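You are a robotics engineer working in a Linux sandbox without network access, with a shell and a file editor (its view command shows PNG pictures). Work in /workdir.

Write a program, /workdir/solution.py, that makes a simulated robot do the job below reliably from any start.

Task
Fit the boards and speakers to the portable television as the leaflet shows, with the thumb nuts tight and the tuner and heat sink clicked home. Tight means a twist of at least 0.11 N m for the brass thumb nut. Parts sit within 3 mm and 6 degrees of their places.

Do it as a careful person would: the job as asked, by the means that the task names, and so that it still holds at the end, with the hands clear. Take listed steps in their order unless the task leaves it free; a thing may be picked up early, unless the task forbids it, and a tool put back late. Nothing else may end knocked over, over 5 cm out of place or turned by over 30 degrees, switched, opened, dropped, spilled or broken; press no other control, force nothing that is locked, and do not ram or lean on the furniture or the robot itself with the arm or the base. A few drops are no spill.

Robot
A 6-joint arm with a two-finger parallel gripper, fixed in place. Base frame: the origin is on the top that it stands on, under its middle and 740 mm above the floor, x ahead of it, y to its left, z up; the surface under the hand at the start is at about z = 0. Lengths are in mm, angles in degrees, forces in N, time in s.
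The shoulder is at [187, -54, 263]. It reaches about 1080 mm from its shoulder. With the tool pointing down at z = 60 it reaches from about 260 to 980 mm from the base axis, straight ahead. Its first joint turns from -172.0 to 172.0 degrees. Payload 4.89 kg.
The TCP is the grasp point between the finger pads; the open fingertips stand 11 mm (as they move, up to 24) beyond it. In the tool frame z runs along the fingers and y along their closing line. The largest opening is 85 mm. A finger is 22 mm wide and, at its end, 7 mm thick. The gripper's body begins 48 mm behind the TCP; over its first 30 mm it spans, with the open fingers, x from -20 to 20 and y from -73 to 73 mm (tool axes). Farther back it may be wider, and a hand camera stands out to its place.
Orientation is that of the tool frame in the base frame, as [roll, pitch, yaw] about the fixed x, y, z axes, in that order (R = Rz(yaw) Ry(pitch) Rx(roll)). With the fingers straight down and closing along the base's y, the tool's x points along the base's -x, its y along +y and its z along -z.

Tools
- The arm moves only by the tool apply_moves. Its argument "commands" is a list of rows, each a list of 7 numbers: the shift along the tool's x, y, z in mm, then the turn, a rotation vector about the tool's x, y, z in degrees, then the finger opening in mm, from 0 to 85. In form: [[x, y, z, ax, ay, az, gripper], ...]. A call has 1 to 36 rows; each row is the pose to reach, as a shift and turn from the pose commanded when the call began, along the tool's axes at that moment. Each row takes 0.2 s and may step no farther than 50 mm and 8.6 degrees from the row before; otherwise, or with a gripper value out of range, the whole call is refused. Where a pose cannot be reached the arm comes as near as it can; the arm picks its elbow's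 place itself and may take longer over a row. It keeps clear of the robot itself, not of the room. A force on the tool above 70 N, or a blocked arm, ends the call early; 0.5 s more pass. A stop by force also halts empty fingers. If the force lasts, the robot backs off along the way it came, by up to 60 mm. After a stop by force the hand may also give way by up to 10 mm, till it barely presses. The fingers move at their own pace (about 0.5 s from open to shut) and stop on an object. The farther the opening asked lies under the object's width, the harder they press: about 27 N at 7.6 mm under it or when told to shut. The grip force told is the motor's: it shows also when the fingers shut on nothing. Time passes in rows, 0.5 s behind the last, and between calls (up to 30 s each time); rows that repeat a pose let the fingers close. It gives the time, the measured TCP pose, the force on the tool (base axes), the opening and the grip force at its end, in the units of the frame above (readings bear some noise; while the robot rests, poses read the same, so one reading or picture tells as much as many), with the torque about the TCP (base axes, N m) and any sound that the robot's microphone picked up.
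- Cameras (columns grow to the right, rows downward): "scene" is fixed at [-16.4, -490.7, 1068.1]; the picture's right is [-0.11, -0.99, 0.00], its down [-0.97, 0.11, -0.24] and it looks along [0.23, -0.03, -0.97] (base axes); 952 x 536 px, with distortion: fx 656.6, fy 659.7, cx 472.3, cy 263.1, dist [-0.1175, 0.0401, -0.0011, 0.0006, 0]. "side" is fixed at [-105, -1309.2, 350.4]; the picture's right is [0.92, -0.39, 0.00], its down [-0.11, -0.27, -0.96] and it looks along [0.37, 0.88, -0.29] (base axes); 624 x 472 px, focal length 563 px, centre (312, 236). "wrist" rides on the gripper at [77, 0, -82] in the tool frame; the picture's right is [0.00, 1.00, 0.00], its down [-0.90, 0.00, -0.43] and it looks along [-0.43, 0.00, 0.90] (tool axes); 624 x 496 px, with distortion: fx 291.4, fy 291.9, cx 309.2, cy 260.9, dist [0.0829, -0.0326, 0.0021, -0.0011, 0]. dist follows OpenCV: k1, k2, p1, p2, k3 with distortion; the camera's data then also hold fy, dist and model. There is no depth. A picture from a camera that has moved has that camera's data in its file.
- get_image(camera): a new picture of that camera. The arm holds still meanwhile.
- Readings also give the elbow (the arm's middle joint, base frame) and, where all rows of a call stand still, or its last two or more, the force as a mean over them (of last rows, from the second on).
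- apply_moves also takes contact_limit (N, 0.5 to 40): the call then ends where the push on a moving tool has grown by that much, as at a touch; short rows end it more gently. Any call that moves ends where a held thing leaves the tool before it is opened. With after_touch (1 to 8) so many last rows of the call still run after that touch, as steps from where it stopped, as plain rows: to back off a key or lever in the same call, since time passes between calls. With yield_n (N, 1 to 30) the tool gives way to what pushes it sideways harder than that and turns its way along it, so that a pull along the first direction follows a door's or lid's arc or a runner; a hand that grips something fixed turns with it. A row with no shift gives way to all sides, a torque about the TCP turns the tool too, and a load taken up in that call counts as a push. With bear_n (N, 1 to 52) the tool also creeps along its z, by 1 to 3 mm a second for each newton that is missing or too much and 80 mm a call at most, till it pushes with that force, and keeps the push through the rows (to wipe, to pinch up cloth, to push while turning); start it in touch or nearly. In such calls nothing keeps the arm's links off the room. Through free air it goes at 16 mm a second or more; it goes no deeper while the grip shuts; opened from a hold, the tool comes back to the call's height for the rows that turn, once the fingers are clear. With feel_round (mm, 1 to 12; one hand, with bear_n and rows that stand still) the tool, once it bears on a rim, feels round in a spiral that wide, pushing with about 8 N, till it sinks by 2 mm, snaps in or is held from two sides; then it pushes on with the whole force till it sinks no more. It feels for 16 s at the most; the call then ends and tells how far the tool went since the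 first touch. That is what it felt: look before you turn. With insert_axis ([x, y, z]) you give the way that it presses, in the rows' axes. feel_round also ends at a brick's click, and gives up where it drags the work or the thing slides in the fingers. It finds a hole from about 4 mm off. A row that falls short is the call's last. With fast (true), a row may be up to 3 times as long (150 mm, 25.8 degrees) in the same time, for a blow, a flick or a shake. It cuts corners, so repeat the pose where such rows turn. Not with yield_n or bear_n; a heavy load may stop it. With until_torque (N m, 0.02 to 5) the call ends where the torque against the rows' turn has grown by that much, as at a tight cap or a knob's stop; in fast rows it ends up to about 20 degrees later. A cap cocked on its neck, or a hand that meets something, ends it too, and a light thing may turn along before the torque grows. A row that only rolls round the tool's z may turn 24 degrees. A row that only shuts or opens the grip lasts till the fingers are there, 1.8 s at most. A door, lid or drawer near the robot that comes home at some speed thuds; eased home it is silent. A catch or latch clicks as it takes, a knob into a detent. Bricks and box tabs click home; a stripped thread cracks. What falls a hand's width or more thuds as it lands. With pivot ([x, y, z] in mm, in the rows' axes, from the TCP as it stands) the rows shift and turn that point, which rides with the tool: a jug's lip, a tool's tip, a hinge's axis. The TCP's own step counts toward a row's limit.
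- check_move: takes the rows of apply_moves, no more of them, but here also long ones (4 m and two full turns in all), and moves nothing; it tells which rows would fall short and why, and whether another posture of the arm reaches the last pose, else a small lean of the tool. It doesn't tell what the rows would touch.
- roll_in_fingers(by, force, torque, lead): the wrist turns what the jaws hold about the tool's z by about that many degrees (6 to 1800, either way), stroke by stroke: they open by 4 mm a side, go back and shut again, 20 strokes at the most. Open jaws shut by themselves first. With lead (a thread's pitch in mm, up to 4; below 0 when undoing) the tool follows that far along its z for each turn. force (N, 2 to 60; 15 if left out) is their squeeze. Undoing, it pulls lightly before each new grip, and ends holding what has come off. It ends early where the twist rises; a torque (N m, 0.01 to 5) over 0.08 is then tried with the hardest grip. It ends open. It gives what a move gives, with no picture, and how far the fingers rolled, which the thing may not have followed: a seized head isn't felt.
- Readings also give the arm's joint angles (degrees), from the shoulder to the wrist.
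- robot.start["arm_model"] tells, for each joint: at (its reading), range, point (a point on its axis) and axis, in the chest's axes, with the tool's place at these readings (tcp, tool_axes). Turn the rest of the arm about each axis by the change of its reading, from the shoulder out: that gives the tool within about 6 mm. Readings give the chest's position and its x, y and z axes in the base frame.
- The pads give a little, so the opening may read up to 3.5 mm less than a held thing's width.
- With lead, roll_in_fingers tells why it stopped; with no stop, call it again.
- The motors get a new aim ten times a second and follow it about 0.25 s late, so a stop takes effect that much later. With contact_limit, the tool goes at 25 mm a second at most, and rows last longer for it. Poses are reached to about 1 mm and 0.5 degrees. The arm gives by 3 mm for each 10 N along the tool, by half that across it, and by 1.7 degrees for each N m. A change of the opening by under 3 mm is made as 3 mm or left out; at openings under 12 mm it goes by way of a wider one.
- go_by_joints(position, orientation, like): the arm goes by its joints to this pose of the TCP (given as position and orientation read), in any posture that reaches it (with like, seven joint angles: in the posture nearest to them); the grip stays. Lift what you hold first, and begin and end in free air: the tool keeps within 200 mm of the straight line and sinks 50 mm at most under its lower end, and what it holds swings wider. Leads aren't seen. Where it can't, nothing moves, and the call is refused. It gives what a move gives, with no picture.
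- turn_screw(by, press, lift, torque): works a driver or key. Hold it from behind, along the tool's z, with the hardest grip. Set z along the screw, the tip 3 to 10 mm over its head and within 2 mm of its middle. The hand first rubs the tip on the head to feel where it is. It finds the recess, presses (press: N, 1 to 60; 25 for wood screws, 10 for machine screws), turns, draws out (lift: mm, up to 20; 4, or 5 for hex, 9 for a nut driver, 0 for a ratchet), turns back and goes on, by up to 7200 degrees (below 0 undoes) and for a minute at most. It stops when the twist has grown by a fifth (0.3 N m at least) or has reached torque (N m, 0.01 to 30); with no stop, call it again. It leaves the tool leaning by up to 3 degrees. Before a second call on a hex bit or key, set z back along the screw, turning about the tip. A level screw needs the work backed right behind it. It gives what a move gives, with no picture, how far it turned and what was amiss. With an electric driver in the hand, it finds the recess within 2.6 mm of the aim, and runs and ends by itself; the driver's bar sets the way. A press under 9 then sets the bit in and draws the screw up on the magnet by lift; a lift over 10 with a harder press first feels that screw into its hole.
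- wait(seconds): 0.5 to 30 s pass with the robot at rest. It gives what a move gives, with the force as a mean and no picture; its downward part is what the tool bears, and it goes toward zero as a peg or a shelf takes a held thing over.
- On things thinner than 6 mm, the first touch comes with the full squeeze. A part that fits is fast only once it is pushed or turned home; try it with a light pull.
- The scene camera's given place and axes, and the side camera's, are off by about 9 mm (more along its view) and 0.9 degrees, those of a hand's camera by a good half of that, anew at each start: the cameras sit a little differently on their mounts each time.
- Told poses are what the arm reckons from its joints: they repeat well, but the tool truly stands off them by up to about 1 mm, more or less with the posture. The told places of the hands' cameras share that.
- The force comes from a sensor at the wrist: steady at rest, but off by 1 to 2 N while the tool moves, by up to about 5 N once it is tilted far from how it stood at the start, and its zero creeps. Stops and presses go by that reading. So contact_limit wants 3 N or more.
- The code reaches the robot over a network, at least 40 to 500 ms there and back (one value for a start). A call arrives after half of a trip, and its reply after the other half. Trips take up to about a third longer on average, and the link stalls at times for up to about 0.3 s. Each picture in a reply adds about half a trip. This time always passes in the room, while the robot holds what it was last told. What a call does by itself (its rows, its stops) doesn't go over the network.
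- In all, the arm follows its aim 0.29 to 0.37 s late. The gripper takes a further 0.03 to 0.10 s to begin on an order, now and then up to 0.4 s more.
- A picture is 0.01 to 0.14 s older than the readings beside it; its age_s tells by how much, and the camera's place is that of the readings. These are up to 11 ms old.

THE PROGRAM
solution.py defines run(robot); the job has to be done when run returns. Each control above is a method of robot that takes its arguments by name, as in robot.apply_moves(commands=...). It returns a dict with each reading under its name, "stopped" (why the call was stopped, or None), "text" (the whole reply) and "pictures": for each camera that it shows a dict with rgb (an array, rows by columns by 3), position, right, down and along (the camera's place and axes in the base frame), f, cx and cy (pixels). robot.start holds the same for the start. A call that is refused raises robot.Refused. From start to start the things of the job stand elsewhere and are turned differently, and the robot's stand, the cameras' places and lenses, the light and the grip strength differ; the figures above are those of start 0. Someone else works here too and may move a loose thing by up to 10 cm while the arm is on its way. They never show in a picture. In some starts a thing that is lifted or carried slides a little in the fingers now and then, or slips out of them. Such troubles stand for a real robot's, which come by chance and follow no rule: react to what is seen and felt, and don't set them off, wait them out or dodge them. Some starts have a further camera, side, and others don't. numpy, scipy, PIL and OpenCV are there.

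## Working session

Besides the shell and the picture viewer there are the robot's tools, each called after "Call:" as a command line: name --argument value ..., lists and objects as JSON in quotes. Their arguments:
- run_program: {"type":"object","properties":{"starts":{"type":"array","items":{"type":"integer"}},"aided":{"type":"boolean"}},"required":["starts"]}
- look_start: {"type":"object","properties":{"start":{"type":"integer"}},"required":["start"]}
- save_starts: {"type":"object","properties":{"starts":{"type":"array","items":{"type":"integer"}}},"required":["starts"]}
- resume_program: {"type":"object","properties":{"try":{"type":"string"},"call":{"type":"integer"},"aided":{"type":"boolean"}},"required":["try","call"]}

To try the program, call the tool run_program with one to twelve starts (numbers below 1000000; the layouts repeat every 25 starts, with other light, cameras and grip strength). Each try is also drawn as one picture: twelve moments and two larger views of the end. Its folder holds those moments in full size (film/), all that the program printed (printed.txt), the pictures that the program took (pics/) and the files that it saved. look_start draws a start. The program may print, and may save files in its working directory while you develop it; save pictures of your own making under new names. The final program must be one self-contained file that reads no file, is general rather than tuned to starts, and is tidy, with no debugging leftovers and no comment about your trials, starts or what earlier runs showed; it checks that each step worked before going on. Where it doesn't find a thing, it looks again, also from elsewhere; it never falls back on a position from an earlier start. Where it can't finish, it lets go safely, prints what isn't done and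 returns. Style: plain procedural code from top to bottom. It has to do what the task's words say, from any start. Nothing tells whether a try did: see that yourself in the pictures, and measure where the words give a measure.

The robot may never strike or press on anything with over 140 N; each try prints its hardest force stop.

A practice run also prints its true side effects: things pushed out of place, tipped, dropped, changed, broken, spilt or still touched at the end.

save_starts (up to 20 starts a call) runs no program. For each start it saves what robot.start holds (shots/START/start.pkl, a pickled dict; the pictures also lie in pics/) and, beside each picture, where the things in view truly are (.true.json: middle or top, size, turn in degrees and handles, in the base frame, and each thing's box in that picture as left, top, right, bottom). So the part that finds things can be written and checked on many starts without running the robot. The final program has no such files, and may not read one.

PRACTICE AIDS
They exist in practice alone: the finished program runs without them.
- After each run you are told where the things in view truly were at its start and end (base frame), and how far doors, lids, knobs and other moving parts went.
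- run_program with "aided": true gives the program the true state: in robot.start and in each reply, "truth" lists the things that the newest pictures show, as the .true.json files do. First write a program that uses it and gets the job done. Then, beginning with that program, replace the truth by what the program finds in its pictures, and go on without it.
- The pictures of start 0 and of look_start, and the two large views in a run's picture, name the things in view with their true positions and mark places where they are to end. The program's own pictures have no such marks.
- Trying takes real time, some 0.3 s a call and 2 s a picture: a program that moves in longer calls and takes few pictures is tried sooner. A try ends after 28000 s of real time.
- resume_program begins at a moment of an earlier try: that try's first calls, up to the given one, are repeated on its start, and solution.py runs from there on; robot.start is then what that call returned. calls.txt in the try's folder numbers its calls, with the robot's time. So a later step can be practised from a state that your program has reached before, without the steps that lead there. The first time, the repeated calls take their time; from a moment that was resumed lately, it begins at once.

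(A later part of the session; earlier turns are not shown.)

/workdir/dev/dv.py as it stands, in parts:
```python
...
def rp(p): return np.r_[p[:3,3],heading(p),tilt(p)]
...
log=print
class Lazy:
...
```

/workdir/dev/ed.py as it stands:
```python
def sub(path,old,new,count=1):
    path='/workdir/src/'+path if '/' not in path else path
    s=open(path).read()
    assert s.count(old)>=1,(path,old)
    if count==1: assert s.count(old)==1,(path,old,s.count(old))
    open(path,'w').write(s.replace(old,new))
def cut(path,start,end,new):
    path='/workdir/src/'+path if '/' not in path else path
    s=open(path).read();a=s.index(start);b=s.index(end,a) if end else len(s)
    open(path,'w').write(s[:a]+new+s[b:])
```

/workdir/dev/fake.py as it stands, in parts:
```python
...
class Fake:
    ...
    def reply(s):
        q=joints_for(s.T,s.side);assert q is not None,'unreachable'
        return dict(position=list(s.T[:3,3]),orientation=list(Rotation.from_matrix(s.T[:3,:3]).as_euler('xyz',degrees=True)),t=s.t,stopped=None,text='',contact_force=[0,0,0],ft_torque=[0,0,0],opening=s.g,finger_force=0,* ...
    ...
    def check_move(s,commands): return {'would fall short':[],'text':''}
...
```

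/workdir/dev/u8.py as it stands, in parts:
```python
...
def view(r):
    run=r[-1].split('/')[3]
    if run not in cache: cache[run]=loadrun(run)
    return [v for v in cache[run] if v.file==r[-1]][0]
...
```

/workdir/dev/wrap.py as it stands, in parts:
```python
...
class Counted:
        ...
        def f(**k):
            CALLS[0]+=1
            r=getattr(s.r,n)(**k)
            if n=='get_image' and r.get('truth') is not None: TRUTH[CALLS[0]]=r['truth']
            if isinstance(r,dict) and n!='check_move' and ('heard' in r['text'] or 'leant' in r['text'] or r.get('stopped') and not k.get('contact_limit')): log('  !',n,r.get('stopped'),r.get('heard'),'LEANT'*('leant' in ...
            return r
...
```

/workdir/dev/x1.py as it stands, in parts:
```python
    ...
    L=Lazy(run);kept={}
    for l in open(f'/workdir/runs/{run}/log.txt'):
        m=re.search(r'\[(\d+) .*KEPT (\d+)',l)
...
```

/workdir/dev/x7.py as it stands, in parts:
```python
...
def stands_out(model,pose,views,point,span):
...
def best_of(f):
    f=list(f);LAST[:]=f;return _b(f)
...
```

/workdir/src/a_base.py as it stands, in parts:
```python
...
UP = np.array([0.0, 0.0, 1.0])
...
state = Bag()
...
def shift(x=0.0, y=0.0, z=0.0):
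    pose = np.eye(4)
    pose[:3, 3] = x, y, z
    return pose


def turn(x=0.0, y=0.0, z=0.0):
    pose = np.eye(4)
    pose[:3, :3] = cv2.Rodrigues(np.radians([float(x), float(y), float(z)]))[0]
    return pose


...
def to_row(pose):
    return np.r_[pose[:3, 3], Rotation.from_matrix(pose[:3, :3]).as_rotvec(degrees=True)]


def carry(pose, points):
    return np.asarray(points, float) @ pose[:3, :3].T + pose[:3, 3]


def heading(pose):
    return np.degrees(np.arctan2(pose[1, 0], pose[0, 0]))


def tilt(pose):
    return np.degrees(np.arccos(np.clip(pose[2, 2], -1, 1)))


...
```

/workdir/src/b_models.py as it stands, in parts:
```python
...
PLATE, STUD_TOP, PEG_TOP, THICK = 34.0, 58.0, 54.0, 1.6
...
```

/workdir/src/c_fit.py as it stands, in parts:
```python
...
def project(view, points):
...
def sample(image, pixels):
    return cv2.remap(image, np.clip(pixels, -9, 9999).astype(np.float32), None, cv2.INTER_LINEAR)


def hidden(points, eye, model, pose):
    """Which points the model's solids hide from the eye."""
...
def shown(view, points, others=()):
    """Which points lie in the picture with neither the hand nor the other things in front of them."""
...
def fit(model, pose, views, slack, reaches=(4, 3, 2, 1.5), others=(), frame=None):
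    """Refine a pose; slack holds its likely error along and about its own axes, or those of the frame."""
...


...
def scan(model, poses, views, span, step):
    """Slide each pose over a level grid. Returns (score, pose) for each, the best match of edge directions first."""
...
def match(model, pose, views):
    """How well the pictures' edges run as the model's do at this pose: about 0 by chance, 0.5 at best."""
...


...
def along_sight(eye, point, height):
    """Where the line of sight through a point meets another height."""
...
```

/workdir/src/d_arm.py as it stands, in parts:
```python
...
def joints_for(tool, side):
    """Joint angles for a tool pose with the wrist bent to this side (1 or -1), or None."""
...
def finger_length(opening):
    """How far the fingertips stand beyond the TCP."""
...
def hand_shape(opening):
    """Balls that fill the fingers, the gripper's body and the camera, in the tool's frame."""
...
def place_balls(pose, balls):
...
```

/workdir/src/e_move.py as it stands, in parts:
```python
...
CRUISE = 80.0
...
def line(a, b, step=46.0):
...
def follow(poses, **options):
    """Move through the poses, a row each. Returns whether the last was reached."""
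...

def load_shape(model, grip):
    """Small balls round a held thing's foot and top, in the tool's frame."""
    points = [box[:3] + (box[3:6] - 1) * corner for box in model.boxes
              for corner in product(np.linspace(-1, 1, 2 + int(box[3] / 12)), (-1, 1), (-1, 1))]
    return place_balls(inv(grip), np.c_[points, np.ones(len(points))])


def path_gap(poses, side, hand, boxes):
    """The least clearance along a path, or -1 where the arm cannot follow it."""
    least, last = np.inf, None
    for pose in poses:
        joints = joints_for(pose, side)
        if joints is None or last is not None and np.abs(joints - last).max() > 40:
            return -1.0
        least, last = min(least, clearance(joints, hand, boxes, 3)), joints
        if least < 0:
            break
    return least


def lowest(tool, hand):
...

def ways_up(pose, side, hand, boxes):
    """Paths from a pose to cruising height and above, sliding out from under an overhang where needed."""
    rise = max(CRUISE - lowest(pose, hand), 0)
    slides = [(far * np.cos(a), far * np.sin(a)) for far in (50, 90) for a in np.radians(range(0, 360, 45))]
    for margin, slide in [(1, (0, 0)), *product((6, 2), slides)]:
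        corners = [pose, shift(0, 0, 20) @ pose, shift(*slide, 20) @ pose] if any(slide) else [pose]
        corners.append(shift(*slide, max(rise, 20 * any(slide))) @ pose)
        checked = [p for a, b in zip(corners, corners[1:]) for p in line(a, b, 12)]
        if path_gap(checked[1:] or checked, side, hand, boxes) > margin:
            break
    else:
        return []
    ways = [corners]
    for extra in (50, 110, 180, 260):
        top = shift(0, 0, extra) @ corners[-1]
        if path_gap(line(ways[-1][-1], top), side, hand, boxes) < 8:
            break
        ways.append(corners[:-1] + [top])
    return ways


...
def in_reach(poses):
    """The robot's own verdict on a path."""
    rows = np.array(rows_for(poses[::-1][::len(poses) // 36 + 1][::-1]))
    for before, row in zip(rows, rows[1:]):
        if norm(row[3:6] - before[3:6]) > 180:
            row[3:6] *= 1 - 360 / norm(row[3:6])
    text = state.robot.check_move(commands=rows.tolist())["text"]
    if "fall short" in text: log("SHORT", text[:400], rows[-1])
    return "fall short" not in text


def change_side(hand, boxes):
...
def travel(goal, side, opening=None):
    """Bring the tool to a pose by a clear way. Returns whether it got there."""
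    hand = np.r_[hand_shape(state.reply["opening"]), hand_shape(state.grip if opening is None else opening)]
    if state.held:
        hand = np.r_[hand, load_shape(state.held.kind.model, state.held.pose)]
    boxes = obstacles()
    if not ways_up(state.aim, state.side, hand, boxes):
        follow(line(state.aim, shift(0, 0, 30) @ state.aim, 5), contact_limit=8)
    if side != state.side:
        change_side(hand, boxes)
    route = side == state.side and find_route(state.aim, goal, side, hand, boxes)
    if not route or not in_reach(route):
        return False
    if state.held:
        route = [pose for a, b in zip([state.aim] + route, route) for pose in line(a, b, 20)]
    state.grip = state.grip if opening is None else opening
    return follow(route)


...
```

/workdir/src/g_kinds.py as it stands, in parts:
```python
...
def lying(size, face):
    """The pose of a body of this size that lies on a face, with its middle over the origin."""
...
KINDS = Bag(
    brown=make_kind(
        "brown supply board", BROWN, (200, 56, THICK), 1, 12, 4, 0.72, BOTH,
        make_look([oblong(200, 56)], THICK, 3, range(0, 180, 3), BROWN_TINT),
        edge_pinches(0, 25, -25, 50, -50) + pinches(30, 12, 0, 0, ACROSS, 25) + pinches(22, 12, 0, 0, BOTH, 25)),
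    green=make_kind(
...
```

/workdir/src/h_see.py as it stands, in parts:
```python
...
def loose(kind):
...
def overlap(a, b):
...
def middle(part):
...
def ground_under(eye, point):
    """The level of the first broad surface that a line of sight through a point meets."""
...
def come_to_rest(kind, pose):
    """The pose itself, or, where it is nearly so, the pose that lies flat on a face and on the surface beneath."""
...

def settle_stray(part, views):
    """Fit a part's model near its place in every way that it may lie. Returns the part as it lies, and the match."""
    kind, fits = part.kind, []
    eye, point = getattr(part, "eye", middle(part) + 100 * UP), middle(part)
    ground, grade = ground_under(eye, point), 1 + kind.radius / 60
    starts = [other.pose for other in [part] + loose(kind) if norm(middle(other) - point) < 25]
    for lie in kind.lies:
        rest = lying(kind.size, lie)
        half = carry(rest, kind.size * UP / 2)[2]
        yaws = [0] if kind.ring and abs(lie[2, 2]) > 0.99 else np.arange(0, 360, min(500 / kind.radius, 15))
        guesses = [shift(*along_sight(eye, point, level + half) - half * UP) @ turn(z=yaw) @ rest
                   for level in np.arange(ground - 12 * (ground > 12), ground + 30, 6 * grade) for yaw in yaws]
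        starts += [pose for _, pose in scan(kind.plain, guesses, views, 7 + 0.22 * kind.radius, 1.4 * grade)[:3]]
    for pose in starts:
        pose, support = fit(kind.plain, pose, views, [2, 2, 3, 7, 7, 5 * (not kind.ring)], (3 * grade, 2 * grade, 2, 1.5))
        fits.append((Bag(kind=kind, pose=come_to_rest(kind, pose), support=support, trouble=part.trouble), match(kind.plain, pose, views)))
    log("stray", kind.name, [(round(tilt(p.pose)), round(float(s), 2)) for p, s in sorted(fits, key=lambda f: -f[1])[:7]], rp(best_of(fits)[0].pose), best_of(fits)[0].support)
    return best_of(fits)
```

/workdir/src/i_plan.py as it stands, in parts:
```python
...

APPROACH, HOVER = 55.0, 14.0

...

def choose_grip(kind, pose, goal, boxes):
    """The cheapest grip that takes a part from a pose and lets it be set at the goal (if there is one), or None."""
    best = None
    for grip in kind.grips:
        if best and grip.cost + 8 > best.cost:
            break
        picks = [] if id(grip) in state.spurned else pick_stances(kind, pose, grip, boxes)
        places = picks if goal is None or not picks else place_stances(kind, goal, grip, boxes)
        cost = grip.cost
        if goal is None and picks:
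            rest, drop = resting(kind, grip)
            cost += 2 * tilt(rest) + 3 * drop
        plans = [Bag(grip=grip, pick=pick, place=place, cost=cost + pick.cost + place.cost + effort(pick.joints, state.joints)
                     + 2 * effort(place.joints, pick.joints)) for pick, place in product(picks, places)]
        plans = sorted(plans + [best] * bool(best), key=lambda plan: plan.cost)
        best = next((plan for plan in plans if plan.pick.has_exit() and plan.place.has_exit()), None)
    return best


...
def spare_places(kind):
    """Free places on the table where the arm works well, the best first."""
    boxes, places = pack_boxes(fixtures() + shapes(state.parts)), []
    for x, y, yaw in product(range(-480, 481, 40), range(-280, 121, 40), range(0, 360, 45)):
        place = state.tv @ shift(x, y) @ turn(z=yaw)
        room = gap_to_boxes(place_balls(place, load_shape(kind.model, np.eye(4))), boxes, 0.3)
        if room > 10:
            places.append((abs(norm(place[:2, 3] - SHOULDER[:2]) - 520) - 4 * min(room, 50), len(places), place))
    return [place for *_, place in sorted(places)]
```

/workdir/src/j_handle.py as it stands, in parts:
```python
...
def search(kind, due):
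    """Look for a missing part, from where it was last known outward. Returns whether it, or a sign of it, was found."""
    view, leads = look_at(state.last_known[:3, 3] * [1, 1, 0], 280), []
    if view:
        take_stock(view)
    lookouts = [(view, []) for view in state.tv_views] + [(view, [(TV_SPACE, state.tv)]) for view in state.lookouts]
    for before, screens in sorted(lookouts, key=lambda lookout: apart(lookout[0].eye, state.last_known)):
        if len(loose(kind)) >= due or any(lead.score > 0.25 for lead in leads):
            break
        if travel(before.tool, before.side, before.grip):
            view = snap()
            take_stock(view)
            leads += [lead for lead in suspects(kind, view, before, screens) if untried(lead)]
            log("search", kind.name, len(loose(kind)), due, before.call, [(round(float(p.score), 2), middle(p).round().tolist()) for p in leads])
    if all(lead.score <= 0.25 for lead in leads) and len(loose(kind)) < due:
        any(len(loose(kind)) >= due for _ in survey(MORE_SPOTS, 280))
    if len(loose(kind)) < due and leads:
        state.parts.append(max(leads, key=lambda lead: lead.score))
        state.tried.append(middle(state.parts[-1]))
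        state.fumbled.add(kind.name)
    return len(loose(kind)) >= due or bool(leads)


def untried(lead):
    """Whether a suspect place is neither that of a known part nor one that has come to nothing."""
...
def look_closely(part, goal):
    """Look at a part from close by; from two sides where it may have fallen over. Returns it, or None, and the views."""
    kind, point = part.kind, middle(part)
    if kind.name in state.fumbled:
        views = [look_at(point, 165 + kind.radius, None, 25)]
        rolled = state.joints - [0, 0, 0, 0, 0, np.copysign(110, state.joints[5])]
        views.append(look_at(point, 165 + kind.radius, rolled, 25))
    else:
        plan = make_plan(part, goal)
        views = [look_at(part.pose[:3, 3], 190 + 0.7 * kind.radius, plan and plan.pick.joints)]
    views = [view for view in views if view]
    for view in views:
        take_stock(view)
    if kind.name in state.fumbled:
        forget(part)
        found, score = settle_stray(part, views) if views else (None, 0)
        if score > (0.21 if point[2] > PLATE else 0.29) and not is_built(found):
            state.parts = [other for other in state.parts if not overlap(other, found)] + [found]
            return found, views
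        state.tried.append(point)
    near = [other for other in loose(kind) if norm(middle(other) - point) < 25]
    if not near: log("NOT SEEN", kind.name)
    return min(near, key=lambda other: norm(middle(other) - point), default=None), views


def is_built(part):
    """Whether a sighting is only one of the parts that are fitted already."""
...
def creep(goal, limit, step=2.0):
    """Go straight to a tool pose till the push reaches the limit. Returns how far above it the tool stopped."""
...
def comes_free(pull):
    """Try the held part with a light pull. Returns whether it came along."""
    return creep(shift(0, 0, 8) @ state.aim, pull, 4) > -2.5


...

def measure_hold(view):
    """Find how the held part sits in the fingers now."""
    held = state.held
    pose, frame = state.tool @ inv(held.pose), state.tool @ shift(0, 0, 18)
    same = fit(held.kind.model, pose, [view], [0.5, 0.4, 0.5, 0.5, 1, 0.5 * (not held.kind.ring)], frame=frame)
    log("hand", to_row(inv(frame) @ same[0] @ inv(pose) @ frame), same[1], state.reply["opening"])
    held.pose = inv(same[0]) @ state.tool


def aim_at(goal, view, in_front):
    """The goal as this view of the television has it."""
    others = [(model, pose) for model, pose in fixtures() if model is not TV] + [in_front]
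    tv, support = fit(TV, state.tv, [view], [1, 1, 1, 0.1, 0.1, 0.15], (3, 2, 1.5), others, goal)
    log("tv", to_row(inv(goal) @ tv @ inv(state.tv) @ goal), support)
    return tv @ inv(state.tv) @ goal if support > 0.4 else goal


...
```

View /workdir/pics/a.png

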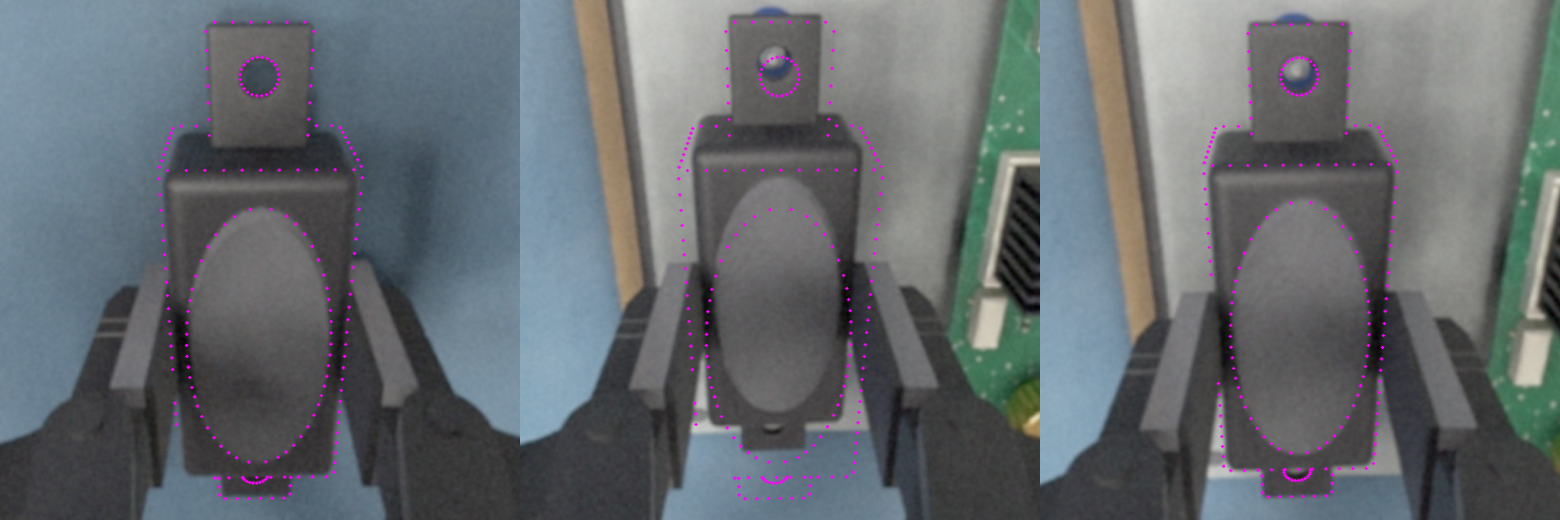

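```bash
cd /workdir/dev && python3 - <<'E'
from ed import *
j='j_handle.py'
cut(j,'def measure_hold(','def aim_at(','''def measure_hold(view):
    """Find how the held part sits in the fingers now; it may have slid down or swung round the closing line."""
    held, kind = state.held, state.held.kind
    pose, frame = state.tool @ inv(held.pose), shift(*carry(state.tool, 18 * UP)) @ turn(z=heading(state.tool @ turn(z=90)))
    slid = [frame @ shift(0, 0, -drop) @ turn(x=angle) @ inv(frame) @ pose for drop in range(0, 19, 2) for angle in range(-12, 13, 3)]
    fits = [fit(kind.model, pose, [view], [0.4, 0.5, 0.7, 1, 0.5, 0.5 * (not kind.ring)], frame=frame)[0]]
    fits += [fit(kind.model, guess, [view], [0.4, 0.7, 2, 2, 0.5, 0.5 * (not kind.ring)], frame=frame)[0]
             for _, guess in scan(kind.plain, slid, [view], 0, 0.8)[:4]]
    now, score = best_of((guess, match(kind.plain, guess, [view]) + 0.05 * (guess is fits[0])) for guess in fits)
    log("hand", to_row(inv(frame) @ now @ inv(pose) @ frame), score, "SLID" * (now is not fits[0]), state.reply["opening"])
    held.pose = inv(now) @ state.tool


''')
sub(j,'''        if score > (0.21 if point[2] > PLATE else 0.29) and not is_built(found):
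            state.parts = [other for other in state.parts if not overlap(other, found)] + [found]
            return found, views
        state.tried.append(point)
''','''        if score > 0.2 and not is_built(found):
            state.parts = [other for other in state.parts if not overlap(other, found)] + [found]
            return found, views
''')
sub(j,'if untried(lead)]','if lead.score > 0.1 and untried(lead)]')
h='h_see.py'
cut(h,'def settle_stray(',None,'''def stands_out(model, pose, view, point, span):
    """How well colour alone tells a model's silhouette from the rest of a window round a point, from 0 to 1."""
    eye, ticks = view.eye[:3, 3], np.linspace(-span, span, 60)
    window = carry(shift(*point - eye + 1.5 * span * (point - eye) / norm(point - eye)) @ view.eye, list(product(ticks, ticks, [0])))
    window = window[shown(view, window)]
    inside = hidden(window, eye, model, pose).astype(float)
    if not 0 < inside.sum() < len(inside):
        return 0.0
    colours = sample(view.log, project(view, window)[None])[0]
    terms = np.c_[colours, colours.mean(1) ** 2, np.ones(len(colours))]
    return 1 - np.var(inside - terms @ np.linalg.lstsq(terms, inside, rcond=None)[0]) / np.var(inside)


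def settle_stray(part, views):
    """Fit a part's model near its place in every way that it may lie. Returns the part as it lies, and a score."""
    kind, fits = part.kind, []
    eye, point = getattr(part, "eye", middle(part) + 100 * UP), middle(part)
    ground, grade = ground_under(eye, point), 1 + kind.radius / 60
    starts = [other.pose for other in [part] + loose(kind) if norm(middle(other) - point) < 25]
    for lie in kind.lies:
        rest = lying(kind.size, lie)
        half = carry(rest, kind.size * UP / 2)[2]
        yaws = [0] if kind.ring and abs(lie[2, 2]) > 0.99 else np.arange(0, 360, min(500 / kind.radius, 15))
        guesses = [shift(*along_sight(eye, point, level + half) - half * UP) @ turn(z=yaw) @ rest
                   for level in np.arange(ground - 12 * (ground > 12), ground + 30, 6 * grade) for yaw in yaws]
        starts += [pose for _, pose in scan(kind.plain, guesses, views, 7 + 0.22 * kind.radius, 1.4 * grade)[:3]]
    for pose in starts:
        pose, support = fit(kind.plain, pose, views, [2, 2, 3, 7, 7, 5 * (not kind.ring)], (3 * grade, 2 * grade, 2, 1.5))
        fits.append((Bag(kind=kind, pose=pose, support=support, trouble=part.trouble), match(kind.plain, pose, views)))
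    window = middle(best_of(fits)[0]), 1.3 * kind.radius + 10
    fits = [(found, score * (0.3 + np.mean([stands_out(kind.model, found.pose, view, *window) for view in views])))
            for found, score in fits]
    log("stray", kind.name, [(round(tilt(p.pose)), round(float(s), 2)) for p, s in sorted(fits, key=lambda f: -f[1])[:7]], rp(best_of(fits)[0].pose), best_of(fits)[0].support)
    found, score = best_of(fits)
    found.pose = come_to_rest(kind, found.pose)
    return found, score


''')
e='e_move.py'
cut(e,'def load_shape(','def path_gap(','''def load_shape(model, grip):
    """Small balls just inside a held thing's foot and top, in the tool's frame."""
    points = [box[:3] + np.maximum(box[3:6] - [4, 4, 1], 0) * corner for box in model.boxes
              for corner in product(np.linspace(-1, 1, 2 + int(box[3] / 12)), (-1, 1), (-1, 1))]
    return place_balls(inv(grip), np.c_[points, np.ones(len(points))])


''')
cut(e,'def ways_up(','    ways = [corners]','''def ways_up(pose, side, hand, boxes):
    """Paths from a pose to cruising height and above, moving aside where an overhang or the arm's reach asks for it."""
    rise = max(CRUISE - lowest(pose, hand), 0)
    slides = [(far * np.cos(a), far * np.sin(a)) for far in (25, 50, 90) for a in np.radians(range(0, 360, 45))]
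    for margin, slide, knee in [(1, (0, 0), 0), *product((6, 2), slides, (rise, 20))]:
        corners = [pose, shift(0, 0, 20) @ pose, shift(*slide, max(knee, 20)) @ pose] if any(slide) else [pose]
        corners.append(shift(*slide, max(rise, 20 * any(slide))) @ pose)
        checked = [p for a, b in zip(corners, corners[1:]) for p in line(a, b, 12)]
        if path_gap(checked[1:] or checked, side, hand, boxes) > margin:
            break
    else:
        return []
''')
sub(e,'''    text = state.robot.check_move(commands=rows.tolist())["text"]
''','''    try:
        text = state.robot.check_move(commands=rows.tolist())["text"]
    except state.robot.Refused:
        return False
''')
sub(e,'''    if not ways_up(state.aim, state.side, hand, boxes):
        follow(line(state.aim, shift(0, 0, 30) @ state.aim, 5), contact_limit=8)
''','''    raised = shift(0, 0, 30) @ state.aim
    if not ways_up(state.aim, state.side, hand, boxes) and joints_for(raised, state.side) is not None:
        follow(line(state.aim, raised, 5), contact_limit=8)
''')
i='i_plan.py'
cut(i,'APPROACH, HOVER','def choose_grip(','''APPROACH, HOVER, LIFT = 55.0, 18.0, 8.0


def stances(kind, pose, grip, away, lift, hand, boxes):
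    """The ways to stand at a part's pose with a grip and at the stand-off from it, each with a cost for tight room."""
    def has_exit(tool, side):
        laden = np.r_[hand_shape(grip.width), load_shape(kind.model, grip.pose)]
        return ways_up(away(tool), side, hand, boxes) and ways_up(shift(0, 0, lift) @ tool, side, laden, boxes)

    found = []
    for spin, side in product(kind.spins[::12] if kind.ring and tilt(pose) > 20 else kind.spins, (1, -1)):
        tool = pose @ spin @ grip.pose
        joints = joints_for(tool, side) if tool[2, 2] < -0.45 else None
        gap = -1 if joints is None else path_gap(line(away(tool), tool, 20)[::-1] + [away(tool)], side, hand, boxes)
        if gap > 0.8:
            found.append(Bag(spin=spin, pose=tool, side=side, joints=joints, cost=40 * np.exp(-gap / 2.5),
                             has_exit=cache(partial(has_exit, tool, side))))
    return found


def pick_stances(kind, pose, grip, boxes):
    hand = np.r_[hand_shape(grip.opening), hand_shape(grip.width + 2)]
    return stances(kind, pose, grip, lambda tool: tool @ shift(0, 0, -APPROACH), LIFT, hand, boxes)


def place_stances(kind, goal, grip, boxes):
    lift = kind.entry + HOVER
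    return stances(kind, goal, grip, lambda tool: shift(0, 0, lift) @ tool, lift, hand_shape(grip.release), boxes)


''')
sub(i,'room > 10','room > 13')
sub(j,'creep(shift(0, 0, 8) @ state.aim, pull, 4)','creep(shift(0, 0, LIFT) @ state.aim, pull, 4)')
E
cat > y1.py <<'E'
from dv import *
import dv,re
for run in sys.argv[1:]:
    L=Lazy(run);out=[];kind=None
    for l in open(f'/workdir/runs/{run}/log.txt'):
        m=re.match(r'\[(\d+) \d+\] (\w+) (.*)',l)
        if not m: continue
        c,w,rest=int(m[1]),m[2],m[3]
        if w=='look': kind=[k for k in vars(KINDS).values() if rest.startswith(k.name)][0]
        if w=='hover': v=np.array(rest[1:rest.index(']')].split(),float);pose=shift(*v[:3])@turn(z=v[3]);ok=v[4]<2
        if w=='grip': a=L[c];p=fit(kind.model,pose,[a],kind.slack*[.4,.4,.1,.1,.2,.4])[0];rel=inv(p)@a.tool
        if w=='hand' and ok:
            b=L[c];state.tool=b.tool;state.reply={'opening':0};s=kind.name.split()[-1][:3];dv.log=lambda *a:None;base=None
            for d in (0,1.5,3,5,8):
                state.held=Bag(kind=kind,pose=inv(shift(0,0,d)@b.tool@inv(rel))@b.tool);measure_hold(b)
                got=b.tool@inv(state.held.pose);base=b.tool@inv(rel) if base is None else base
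                e=got[:3,3]-base[:3,3];s+=f' {norm(e[:2]):.1f}/{e[2]:.1f}/{tilt(inv(base)@got):.0f}'
                if d==0: base=got
            print(run[-3:],c,s)
E
python3 y1.py 023_start312 023_start304
```

```text
312 51 spa 0.1/-0.0/0 0.4/0.8/0 0.2/-0.1/1 0.2/-0.1/1 0.1/0.4/2
312 73 spa 0.2/0.0/0 0.3/1.1/0 0.1/0.3/0 0.1/0.3/0 0.0/0.1/0
312 95 spa 0.1/-0.2/0 0.5/0.7/0 0.2/-0.3/3 0.2/-0.4/3 0.2/-1.0/6
312 117 spa 0.2/-0.4/0 0.2/-0.2/3 0.0/-0.4/3 0.0/-0.5/3 0.2/-1.1/6
312 167 boa 0.2/-0.1/0 0.0/0.1/0 0.0/0.0/0 0.0/0.0/0 0.0/-0.0/0
312 205 boa 0.1/-0.1/0 0.4/-0.1/1 0.4/0.0/1 0.3/0.0/1 0.0/0.0/0
312 243 nut 0.1/-0.0/0 0.4/1.0/0 0.3/-0.0/2 0.2/-0.2/2 0.2/-0.1/2
312 273 nut 1.1/0.3/5 0.2/-0.3/0 0.4/-0.5/0 0.6/-0.7/0 0.7/-0.8/0
312 303 nut 0.1/0.1/0 0.4/0.9/0 0.9/-0.9/5 0.7/-1.1/5 0.4/-1.7/5
312 333 nut 1.1/0.6/5 0.5/-0.4/3 0.2/-1.0/3 0.6/-0.7/0 0.7/-0.8/0
312 363 tun 0.3/-0.1/0 0.3/1.4/0 0.8/-1.2/2 2.6/-5.5/10 0.0/-0.2/0
312 387 sin 0.1/-0.1/0 0.4/0.9/0 0.8/-15.5/3 0.7/-0.6/3 0.6/-0.4/3
312 411 bus 0.2/0.3/0 0.4/0.8/0 0.8/0.6/12 0.5/0.3/6 0.1/-0.1/6
312 434 bus 0.1/0.0/0 0.5/0.7/0 0.4/0.4/3 0.4/0.3/3 0.1/-0.2/6
312 456 bus 0.1/-0.1/0 0.5/0.8/0 0.4/0.2/3 0.7/-4.8/12 0.1/-0.4/6
312 479 bus 0.1/-0.0/0 0.4/0.8/0 0.4/0.2/3 0.3/0.1/3 0.0/-0.2/3
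312 503 spe 2.5/-4.2/7 0.1/-0.4/0 0.1/-0.2/0 0.5/2.0/0 1.9/0.3/4
312 544 spe 0.7/-14.4/0 0.2/-0.4/0 0.2/-0.5/0 0.1/0.2/0 0.0/0.4/0
312 549 spe 1.0/-14.9/0 0.1/-0.1/0 0.2/-0.2/0 0.0/0.1/0 0.5/2.6/2
312 575 spe 0.1/-0.5/0 0.3/0.5/0 0.2/-0.4/0 0.2/-0.4/0 0.3/-0.5/0
304 51 spa 0.1/0.0/0 0.3/1.3/0 0.5/2.7/0 0.2/-0.5/0 0.0/0.1/0
304 91 spa 0.1/-0.5/0 0.6/-0.1/2 0.2/-0.2/0 0.2/-0.2/0 0.2/-0.1/0
304 116 spa 0.0/-0.0/0 1.1/-0.4/5 0.9/-0.6/6 0.7/-0.7/6 0.1/-0.4/2
304 141 spa 0.0/0.0/0 2.1/-17.3/12 0.1/0.3/0 0.1/0.3/0 0.0/-0.0/0
304 166 boa 0.2/0.1/1 0.1/0.3/0 0.0/0.0/0 0.0/0.0/0 0.0/0.0/0
304 245 nut 1.2/0.2/5 0.9/0.9/5 0.4/-0.5/0 0.6/-0.7/0 0.7/-0.7/0
304 275 nut 1.3/0.1/5 1.0/0.9/5 0.4/-0.5/0 0.6/-0.7/0 0.7/-0.8/0
304 305 nut 0.1/0.1/0 0.4/0.9/0 0.6/0.3/3 0.6/-0.4/5 0.5/-0.4/4
304 335 nut 0.1/0.1/0 0.4/1.0/0 1.1/0.6/5 0.6/0.4/3 0.3/0.1/3
304 365 tun 0.2/-0.3/0 0.7/-0.7/1 0.6/-0.6/0 0.6/-0.6/0 0.5/-0.5/0
304 389 sin 0.1/-0.3/0 0.6/2.1/0 1.6/1.8/6 1.2/1.8/4 1.0/2.1/4
304 413 bus 0.2/-0.0/0 0.3/1.3/0 0.6/-0.7/3 1.3/0.1/9 0.9/1.2/9
304 435 bus 0.1/0.1/0 0.4/1.1/0 0.2/0.4/0 0.2/0.4/0 0.0/0.1/0
304 457 bus 0.1/0.0/0 0.3/0.3/0 0.5/0.3/3 0.4/0.2/3 0.2/0.1/2
304 499 bus 0.1/-0.1/0 0.4/1.0/0 0.2/-0.3/0 0.1/-0.3/3 0.1/-0.2/0
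304 524 spe 0.3/-0.7/1 0.2/0.7/0 1.1/-1.1/6 1.0/-1.1/6 1.0/-1.2/6
304 565 spe 0.2/-0.2/0 0.3/0.6/0 0.3/-0.8/1 0.3/-0.8/1 0.3/-0.6/0
```

```bash
cd /workdir/dev && python3 - <<'E'
from ed import *
j='j_handle.py'
cut(j,'def measure_hold(','def aim_at(','''def measure_hold(view):
    """Find how the held part sits in the fingers now: it may have slid down, or swung round if it is held off its middle."""
    held, kind = state.held, state.held.kind
    pose, tips = state.tool @ inv(held.pose), state.tool @ shift(0, 0, finger_length(held.width))
    frame = shift(*carry(tips, -5 * UP)) @ turn(z=heading(tips @ turn(z=90)))
    depth = min(carry(pose, kind.model.points)[:, 2].max() - lowest(state.tool, hand_shape(held.width)), HOVER)
    swings = range(-12, 13, 2) if abs(carry(inv(frame) @ pose, kind.size * UP / 2)[1]) > 15 else [0]
    slid = [frame @ shift(0, 0, -drop) @ turn(x=angle) @ inv(frame) @ pose for drop in np.arange(0, max(depth, 2)) for angle in swings]
    starts = [pose] + [guess for _, guess in scan(kind.plain, slid, [view], 0, 0.6)[:3]]
    fits = [fit(kind.model, start, [view], [0.4, 0.5, 0.8, 1, 0.5, 0.5 * (not kind.ring)], frame=frame)[0] for start in starts]
    now, score = best_of((guess, match(kind.plain, guess, [view]) + 0.04 * (guess is fits[0])) for guess in fits)
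    log("hand", to_row(inv(frame) @ now @ inv(pose) @ frame), score, "SLID" * (now is not fits[0]), state.reply["opening"])
    held.pose = inv(now) @ state.tool


''')
E
sed -i 's/state.held=Bag(kind=kind,pose=inv(shift(0,0,d)@b.tool@inv(rel))@b.tool)/state.held=Bag(kind=kind,width=wd,pose=inv(shift(0,0,d)@b.tool@inv(rel))@b.tool)/; s/if w==.grip.: a=L\[c\];/if w=="grip": wd=float(rest.split()[0]);a=L[c];/' y1.py; python3 y1.py 023_start312 023_start304 023_start301
```

```text
312 51 spa 0.1/-0.0/0 0.4/0.6/0 0.2/-0.5/0 0.2/-0.5/0 0.2/-0.5/0
312 73 spa 0.2/0.0/0 0.2/1.0/0 0.0/-0.0/0 0.0/-0.0/0 0.0/-0.0/0
312 95 spa 0.5/-1.0/0 0.2/0.2/0 0.0/-0.0/0 0.0/-0.0/0 0.0/-0.0/0
312 117 spa 0.2/-0.4/0 0.2/-0.2/0 0.3/-0.4/0 0.3/-0.4/0 0.3/-0.4/0
312 167 boa 0.2/-0.1/0 0.0/0.1/0 0.0/-0.0/0 0.0/-0.0/0 0.0/-0.0/0
312 205 boa 0.1/-0.1/0 0.3/0.0/1 0.3/0.0/1 0.4/-0.0/1 0.4/-0.0/1
312 243 nut 0.1/-0.0/0 0.4/0.7/0 0.2/-0.5/0 0.2/-0.5/0 0.2/-0.5/0
312 273 nut 0.1/-0.2/0 0.4/0.7/0 0.2/-0.4/0 0.2/-0.4/0 0.2/-0.4/0
312 303 nut 0.1/0.1/0 0.4/0.8/0 0.2/0.5/0 0.2/0.5/0 0.2/0.5/0
312 333 nut 0.0/-0.0/0 0.4/0.7/0 0.2/-0.5/0 0.2/-0.5/0 0.2/-0.5/0
312 363 tun 0.3/-0.2/0 0.3/1.2/0 0.0/-0.0/0 0.0/0.0/0 0.0/-0.0/0
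312 387 sin 0.1/-0.2/0 0.4/1.0/0 0.3/0.7/0 0.3/0.7/0 0.3/0.7/0
312 411 bus 0.2/0.3/0 0.4/0.6/0 0.2/0.5/0 0.2/0.5/0 0.2/0.5/0
312 434 bus 0.1/0.0/0 0.4/0.7/0 0.3/0.5/0 0.3/0.5/0 0.3/0.5/0
312 456 bus 0.0/-0.1/0 0.4/0.7/0 0.3/0.5/0 0.3/0.5/0 0.3/0.5/0
312 479 bus 0.2/-0.0/0 0.4/0.7/0 0.3/0.4/0 0.3/0.4/0 0.3/0.4/0
312 503 spe 0.5/-3.7/0 0.0/0.3/0 0.0/0.0/0 0.0/0.0/0 0.0/0.0/0
312 544 spe 0.3/-14.0/0 0.1/-0.3/0 0.0/-0.0/0 0.4/0.9/1 0.5/4.5/1
312 549 spe 0.9/-14.8/0 0.2/0.3/0 0.4/0.6/0 1.0/1.6/1 1.0/5.8/0
312 575 spe 0.1/-0.6/0 0.2/0.4/0 0.3/-0.6/0 0.3/-0.6/0 0.3/-0.6/0
304 51 spa 0.1/0.0/0 0.3/1.2/0 0.5/2.6/0 0.2/-0.8/0 0.2/-0.8/0
304 91 spa 0.1/-0.5/0 0.3/-0.3/0 0.2/-0.1/0 0.2/-0.1/0 0.2/-0.1/0
304 116 spa 0.0/-0.0/0 0.1/0.1/0 0.0/-0.0/0 0.0/-0.0/0 0.0/-0.0/0
304 141 spa 0.0/0.0/0 0.2/-0.3/0 0.0/-0.0/0 0.0/-0.0/0 0.0/-0.0/0
304 166 boa 0.2/0.1/1 0.1/0.3/0 0.0/0.0/0 0.0/0.0/0 0.0/-0.0/0
304 245 nut 0.1/-0.1/0 0.3/0.8/0 0.5/2.2/0 0.2/0.5/0 0.2/0.5/0
304 275 nut 0.2/-0.3/0 0.2/1.2/0 0.2/0.8/0 0.2/0.8/0 0.2/0.8/0
304 305 nut 0.1/0.1/0 0.4/0.8/0 0.2/-0.5/0 0.2/-0.5/0 0.2/-0.5/0
304 335 nut 0.1/0.1/0 0.4/0.8/0 0.0/-0.0/0 0.0/-0.0/0 0.0/-0.0/0
304 365 tun 0.1/-0.4/0 0.5/-0.6/0 0.3/-0.4/0 0.3/-0.4/0 0.3/-0.4/0
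304 389 sin 0.1/-0.4/0 0.5/2.3/0 0.2/3.1/0 0.7/1.9/0 0.7/1.9/0
304 413 bus 0.2/-0.0/0 0.3/1.3/0 0.4/-1.7/0 0.4/-1.7/0 0.4/-1.7/0
304 435 bus 0.1/0.2/0 0.4/1.0/0 0.2/-0.7/0 0.2/-0.7/0 0.2/-0.7/0
304 457 bus 0.1/0.0/0 0.2/0.2/0 0.2/0.2/0 0.2/0.2/0 0.2/0.2/0
304 499 bus 0.1/-0.1/0 0.4/0.9/0 0.3/-0.4/0 0.3/-0.4/0 0.3/-0.4/0
304 524 spe 0.3/-0.7/1 0.2/0.5/0 0.0/0.0/0 0.0/0.0/0 0.0/-0.0/0
304 565 spe 0.2/-0.3/0 0.3/0.6/0 0.2/-0.5/0 0.2/-0.5/0 0.2/-0.5/0
301 51 spa 0.2/0.2/0 0.4/0.7/0 0.0/-0.0/0 0.0/-0.0/0 0.0/0.0/0
301 73 spa 0.1/0.2/0 0.2/0.9/0 0.2/0.5/0 0.2/0.5/0 0.2/0.5/0
301 95 spa 0.2/0.3/0 0.4/0.6/0 0.6/1.7/0 0.3/0.4/0 0.3/0.4/0
301 117 spa 0.2/-0.3/0 0.4/0.6/0 0.0/0.0/0 0.0/0.0/0 0.0/-0.0/0
301 139 boa 0.3/0.2/0 0.0/0.1/0 0.0/0.0/0 0.0/0.0/0 0.0/0.0/0
301 177 boa 0.3/0.2/0 0.0/0.1/0 0.0/0.1/0 0.0/0.0/0 0.0/0.0/0
301 214 nut 0.1/0.1/0 0.4/0.7/0 0.3/-0.4/0 0.3/-0.4/0 0.3/-0.4/0
301 244 nut 0.1/0.1/0 0.2/1.0/0 0.0/0.0/0 0.0/0.0/0 0.0/0.0/0
301 274 nut 0.1/-0.2/0 0.4/0.8/0 0.3/-0.4/0 0.3/-0.4/0 0.3/-0.4/0
301 304 nut 0.1/-0.2/0 0.3/0.8/0 0.3/-0.4/0 0.3/-0.4/0 0.3/-0.4/0
301 353 tun 0.3/0.2/1 0.4/0.6/0 0.0/0.0/0 0.0/0.0/0 0.0/0.0/0
301 377 sin 0.2/-0.0/0 0.4/0.9/0 1.0/2.0/0 0.3/-0.6/0 0.3/-0.6/0
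301 384 sin 0.5/0.5/0 0.4/0.8/0 0.8/1.6/0 0.5/4.4/0 0.5/1.0/0
301 408 bus 0.1/-0.0/0 0.4/0.4/0 0.0/-0.0/0 0.0/-0.0/0 0.0/-0.0/0
301 431 bus 0.0/-0.0/0 0.4/0.7/0 0.3/-0.5/0 0.3/-0.5/0 0.3/-0.5/0
301 453 bus 0.1/0.0/0 0.4/0.6/0 0.3/-0.4/0 0.3/-0.4/0 0.3/-0.4/0
301 476 bus 0.2/0.1/0 0.4/0.6/0 0.7/1.5/0 0.3/-0.4/0 0.3/-0.4/0
301 500 spe 0.1/-0.4/0 0.3/0.5/0 0.4/-1.0/1 0.4/-1.0/1 0.4/-1.0/1
301 522 spe 0.1/-0.1/0 0.2/0.4/0 0.1/-0.2/0 0.1/-0.2/0 0.1/-0.2/0
```

```bash
cd /workdir && grep -v survey runs/023_start301/log.txt | sed -n '/KEPT 10/,/KEPT 12/p' | cut -c1-200; grep -h -A1 "hand" runs/023_start3{12,04}/log.txt | head -0; for r in 312 304; do grep -v survey runs/023_start$r/log.txt | sed -n '/KEPT 10/,/KEPT 12/p' | grep -E "creep|snap|seat" | cut -c1-140; done; grep -h rolled runs/023*/log.txt | cut -c1-200 | head -12
```

```text
[320 1116] KEPT 10
[325 1125] look tuner [ 720.4  -301.62    0.    144.54    0.  ] 0.71 grip 0.0 36 cost 8.62 1
[326 1125] hover [ 720.68 -301.72    0.    145.64    0.  ] 0.73
[328 1129] creep [-0.24 -0.27  2.01] [0.6, 0.2, 1.9] stopped in row 7: the force on None
[330 1130] grip 26.8 0.0 [0.7, 0.4, 0.8] [0.58 0.51 0.   0.   0.   0.09] 0.13
[330 1130] MISSED
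[341 1147] stray tuner [(0, 0.52), (0, 0.52), (0, 0.52), (0, 0.51), (180, 0.48), (180, 0.48), (0, 0.4)] [ 676.25 -271.6     0.    148.74    0.  ] 0.67
[343 1161] look tuner [ 676.25 -271.6     0.    148.74    0.  ] 0.67 grip 0.0 36 cost 13.07 1
[344 1161] hover [ 676.25 -271.68    0.    148.85    0.  ] 0.87
[346 1165] creep [-0.32 -0.35  0.01] [0.6, 0.1, 1.2]  None
[348 1166] grip 36.0 23.7 [0.7, 0.1, 1.2] [-0.37 -0.43  0.    0.   -0.    0.17] 0.58
[349 1167] creep [ 0.58 -0.15 -0.19] [0.5, 0.1, 0.3]  None
[353 1176] hand [-0.44  0.18 -0.24  0.02  0.38 -0.03] 0.62 36.0
[353 1176] tv [ 0.18 -0.15 -0.05 -0.    0.   -0.02] 0.87
[355 1179] creep [ 0.24 -0.47  3.01] [0.7, 0.0, 0.6] stopped in row 6: the force on None
[356 1179]   ! apply_moves None snap  [508. -73.  75.]
[356 1184] creep [ 0.17 -0.9   7.5 ] [-5.3, 2.1, 23.0]  snap
[360 1188] tv [ 0.19 -0.25 -0.1  -0.01  0.01 -0.  ] 0.79
[360 1188] seat [ 0.43  0.2  -0.74 -0.26  0.67 -0.02] 0.41 1.2
[363 1190] KEPT 11
[368 1200] look heat sink [ 800.12 -309.71    0.     36.09    0.  ] 0.71 grip 0.0 30 cost 5.61 1
[369 1200] hover [ 800.29 -309.25    0.   -144.2     0.  ] 0.77
[371 1203] creep [ 0.26 -0.1   0.42] [0.7, 0.5, 0.7]  None
[373 1204] grip 30.0 24.0 [0.6, 0.3, 0.9] [-0.21 -0.29  0.    0.    0.    0.6 ] 0.7
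[374 1206] creep [0.16 0.2  0.02] [0.5, 0.1, 0.2]  None
[377 1213] hand [-0.05  0.06  0.   -0.1  -0.04  0.03] 0.64 30.0
[377 1213] tv [-0.13  0.17  0.04  0.01 -0.    0.03] 0.89
[379 1216] creep [ 0.06 -0.37  3.14] [-0.2, 0.1, 0.8] stopped in row 6: the force on None
[380 1221] creep [ 0.67 -0.25  6.8 ] [-3.9, 2.6, 18.8]  None
[382 1224] creep [ 0.37 -0.35 -0.64] [0.8, 0.3, -0.1]  None
[384 1225] hand [-0.44  0.08 -0.3  -0.04 -0.09  0.13] 0.67 30.0
[384 1225] tv [-0.44  0.26 -0.14  0.01 -0.    0.04] 0.89
[386 1229] creep [ 0.05 -0.32 -0.08] [-1.1, 0.2, 0.6]  None
[387 1229]   ! apply_moves stopped in row 20: the force on the tool changed by as much as was asked; the commanded pose now lies on the row's line, as far along as the tool got snap  [ 552. -115.   76
[387 1233] creep [-0.35 -0.32  9.42] [0.2, 0.5, 2.5] stopped in row 20: the force o snap
[391 1237] tv [ 0.29 -0.45  0.11 -0.02  0.03  0.  ] 0.73
[391 1237] seat [ 0.11 -0.27  1.66  0.14 -0.25 -0.02] 0.5 1.79
[394 1240] KEPT 12
[357 1227] creep [0.08 0.06 0.27] [0.1, 0.4, 1.8]  None
[360 1230] creep [-0.02  0.26  0.07] [-0.2, -0.6, 0.1]  None
[365 1241] creep [ 0.07 -0.68  3.71] [-0.4, -0.6, 1.4] stopped in row 6: the force on None
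[366 1241]   ! apply_moves stopped in row 21: the force on the tool changed by as much as was asked; the commanded pose now lies on the row'
[366 1246] creep [ 0.6  -1.19 10.  ] [0.1, -0.7, 2.4] stopped in row 21: the force o snap
[370 1250] seat [-0.21  0.16 -0.32 -0.25 -0.51  0.04] 0.53 0.67
[381 1266] creep [-0.18 -0.16 -0.  ] [-1.2, -1.1, 1.2]  None
[384 1270] creep [0.02 0.24 0.2 ] [-0.6, -1.0, 0.4]  None
[389 1279] creep [ 0.54 -0.32  3.65] [-0.6, -1.6, 0.7] stopped in row 5: the force on None
[390 1279]   ! apply_moves None snap  [ 630. -310.   80.]
[390 1284] creep [ 0.87 -0.49 10.58] [-3.7, 1.3, 24.1]  snap
[394 1289] seat [-0.42  0.18 -2.43 -0.24 -0.71  0.03] 0.45 2.76
[359 1190] creep [0.02 0.   0.12] [0.4, 0.1, 0.5]  None
[362 1193] creep [0.22 0.1  0.02] [0.4, 0.4, 0.0]  None
[367 1202] creep [ 0.25 -0.06  2.95] [-0.2, 0.0, 0.8] stopped in row 6: the force on None
[368 1202]   ! apply_moves None snap  [ 257. -310.   74.]
[368 1207] creep [-0.29 -0.26  7.01] [-2.5, 4.2, 23.1]  snap
[372 1211] seat [ 0.13 -0.21 -0.34  0.31  0.22 -0.02] 0.64 0.59
[383 1226] creep [ 0.84 -0.19  0.04] [0.4, 0.5, 0.5]  None
[386 1229] creep [ 0.14  0.11 -0.36] [0.0, 0.2, -0.1]  None
[391 1238] creep [-0.24  0.15  2.77] [0.2, 0.5, 1.0] stopped in row 6: the force on None
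[392 1238]   ! apply_moves None snap  [ 260. -372.   76.]
[392 1243] creep [-0.31 -0.34  6.5 ] [-1.5, 5.6, 18.6]  snap
[396 1246] seat [ 0.06 -0.14  0.57  0.09  0.07  0.08] 0.46 0.64
[222 455] rolled 1010.0 None None -2.13 149.7
[223 524] rolled 1080.0 None None -4.83 149.9
[224 547] rolled 82.0 the twist at the wrist rose to the torque asked for None -5.23 73.5
[252 643] rolled 1020.0 None None -3.46 147.2
[253 712] rolled 1080.0 None None -6.86 147.0
[254 734] rolled 53.0 the twist at the wrist rose to the torque asked for None -6.96 -18.1
[282 831] rolled 1090.0 None None -3.5 152.9
[283 901] rolled 1080.0 None None -6.7 152.3
[284 920] rolled 1.0 the twist at the wrist rose to the torque asked for None -7.1 -19.5
[312 1020] rolled 1010.0 None None -3.02 155.6
[313 1089] rolled 1080.0 None None -5.02 156.2
[314 1111] rolled 82.0 the twist at the wrist rose to the torque asked for None -5.42 83.2
```

```bash
cd /workdir && ls && ls src dev && wc -l src/*.py && cat mk.sh
```

```text
bak
dev
mk.sh
pics
runs
shots
solution.py
src
start0
dev:
ba.py
ba2.py
cal0.pkl
dv.py
e1.py
e2.py
e3.py
e4.py
e5.py
ed.py
fake.py
kin0.py
lib0.py
m1.py
m2.py
m3.py
m4.py
m5.py
m6.py
m7.py
m8.py
m9.py
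meas.py
overlay.py
t1.py
t2.py
t3.py
t4.py
t5.py
t6.py
t7.py
t8.py
t9.py
u1.py
u2.py
u3.py
u4.py
u5.py
u6.py
u7.py
u8.py
u9.py
v1.py
v2.py
v3.py
v4.py
v5.py
vis0.py
w1.py
w2.py
w3.py
w4.py
w5.py
w6.py
w7.py
w8.py
wrap.py
x1.py
x2.py
x3.py
x4.py
x5.py
x6.py
x7.py
x8.py
x9.py
y1.py

src:
a_base.py
b_models.py
c_fit.py
d_arm.py
e_move.py
f_find.py
g_kinds.py
h_see.py
i_plan.py
j_handle.py
k_job.py
   61 src/a_base.py
  109 src/b_models.py
  221 src/c_fit.py
  121 src/d_arm.py
  264 src/e_move.py
   95 src/f_find.py
  101 src/g_kinds.py
  168 src/h_see.py
   68 src/i_plan.py
  345 src/j_handle.py
   42 src/k_job.py
 1595 total
#!/bin/bash
cd /workdir; cat src/[a-x]_*.py dev/wrap.py dev/$1.py > solution.py; python3 -m pyflakes solution.py 2>/dev/null; python3 -c "import solution"
```

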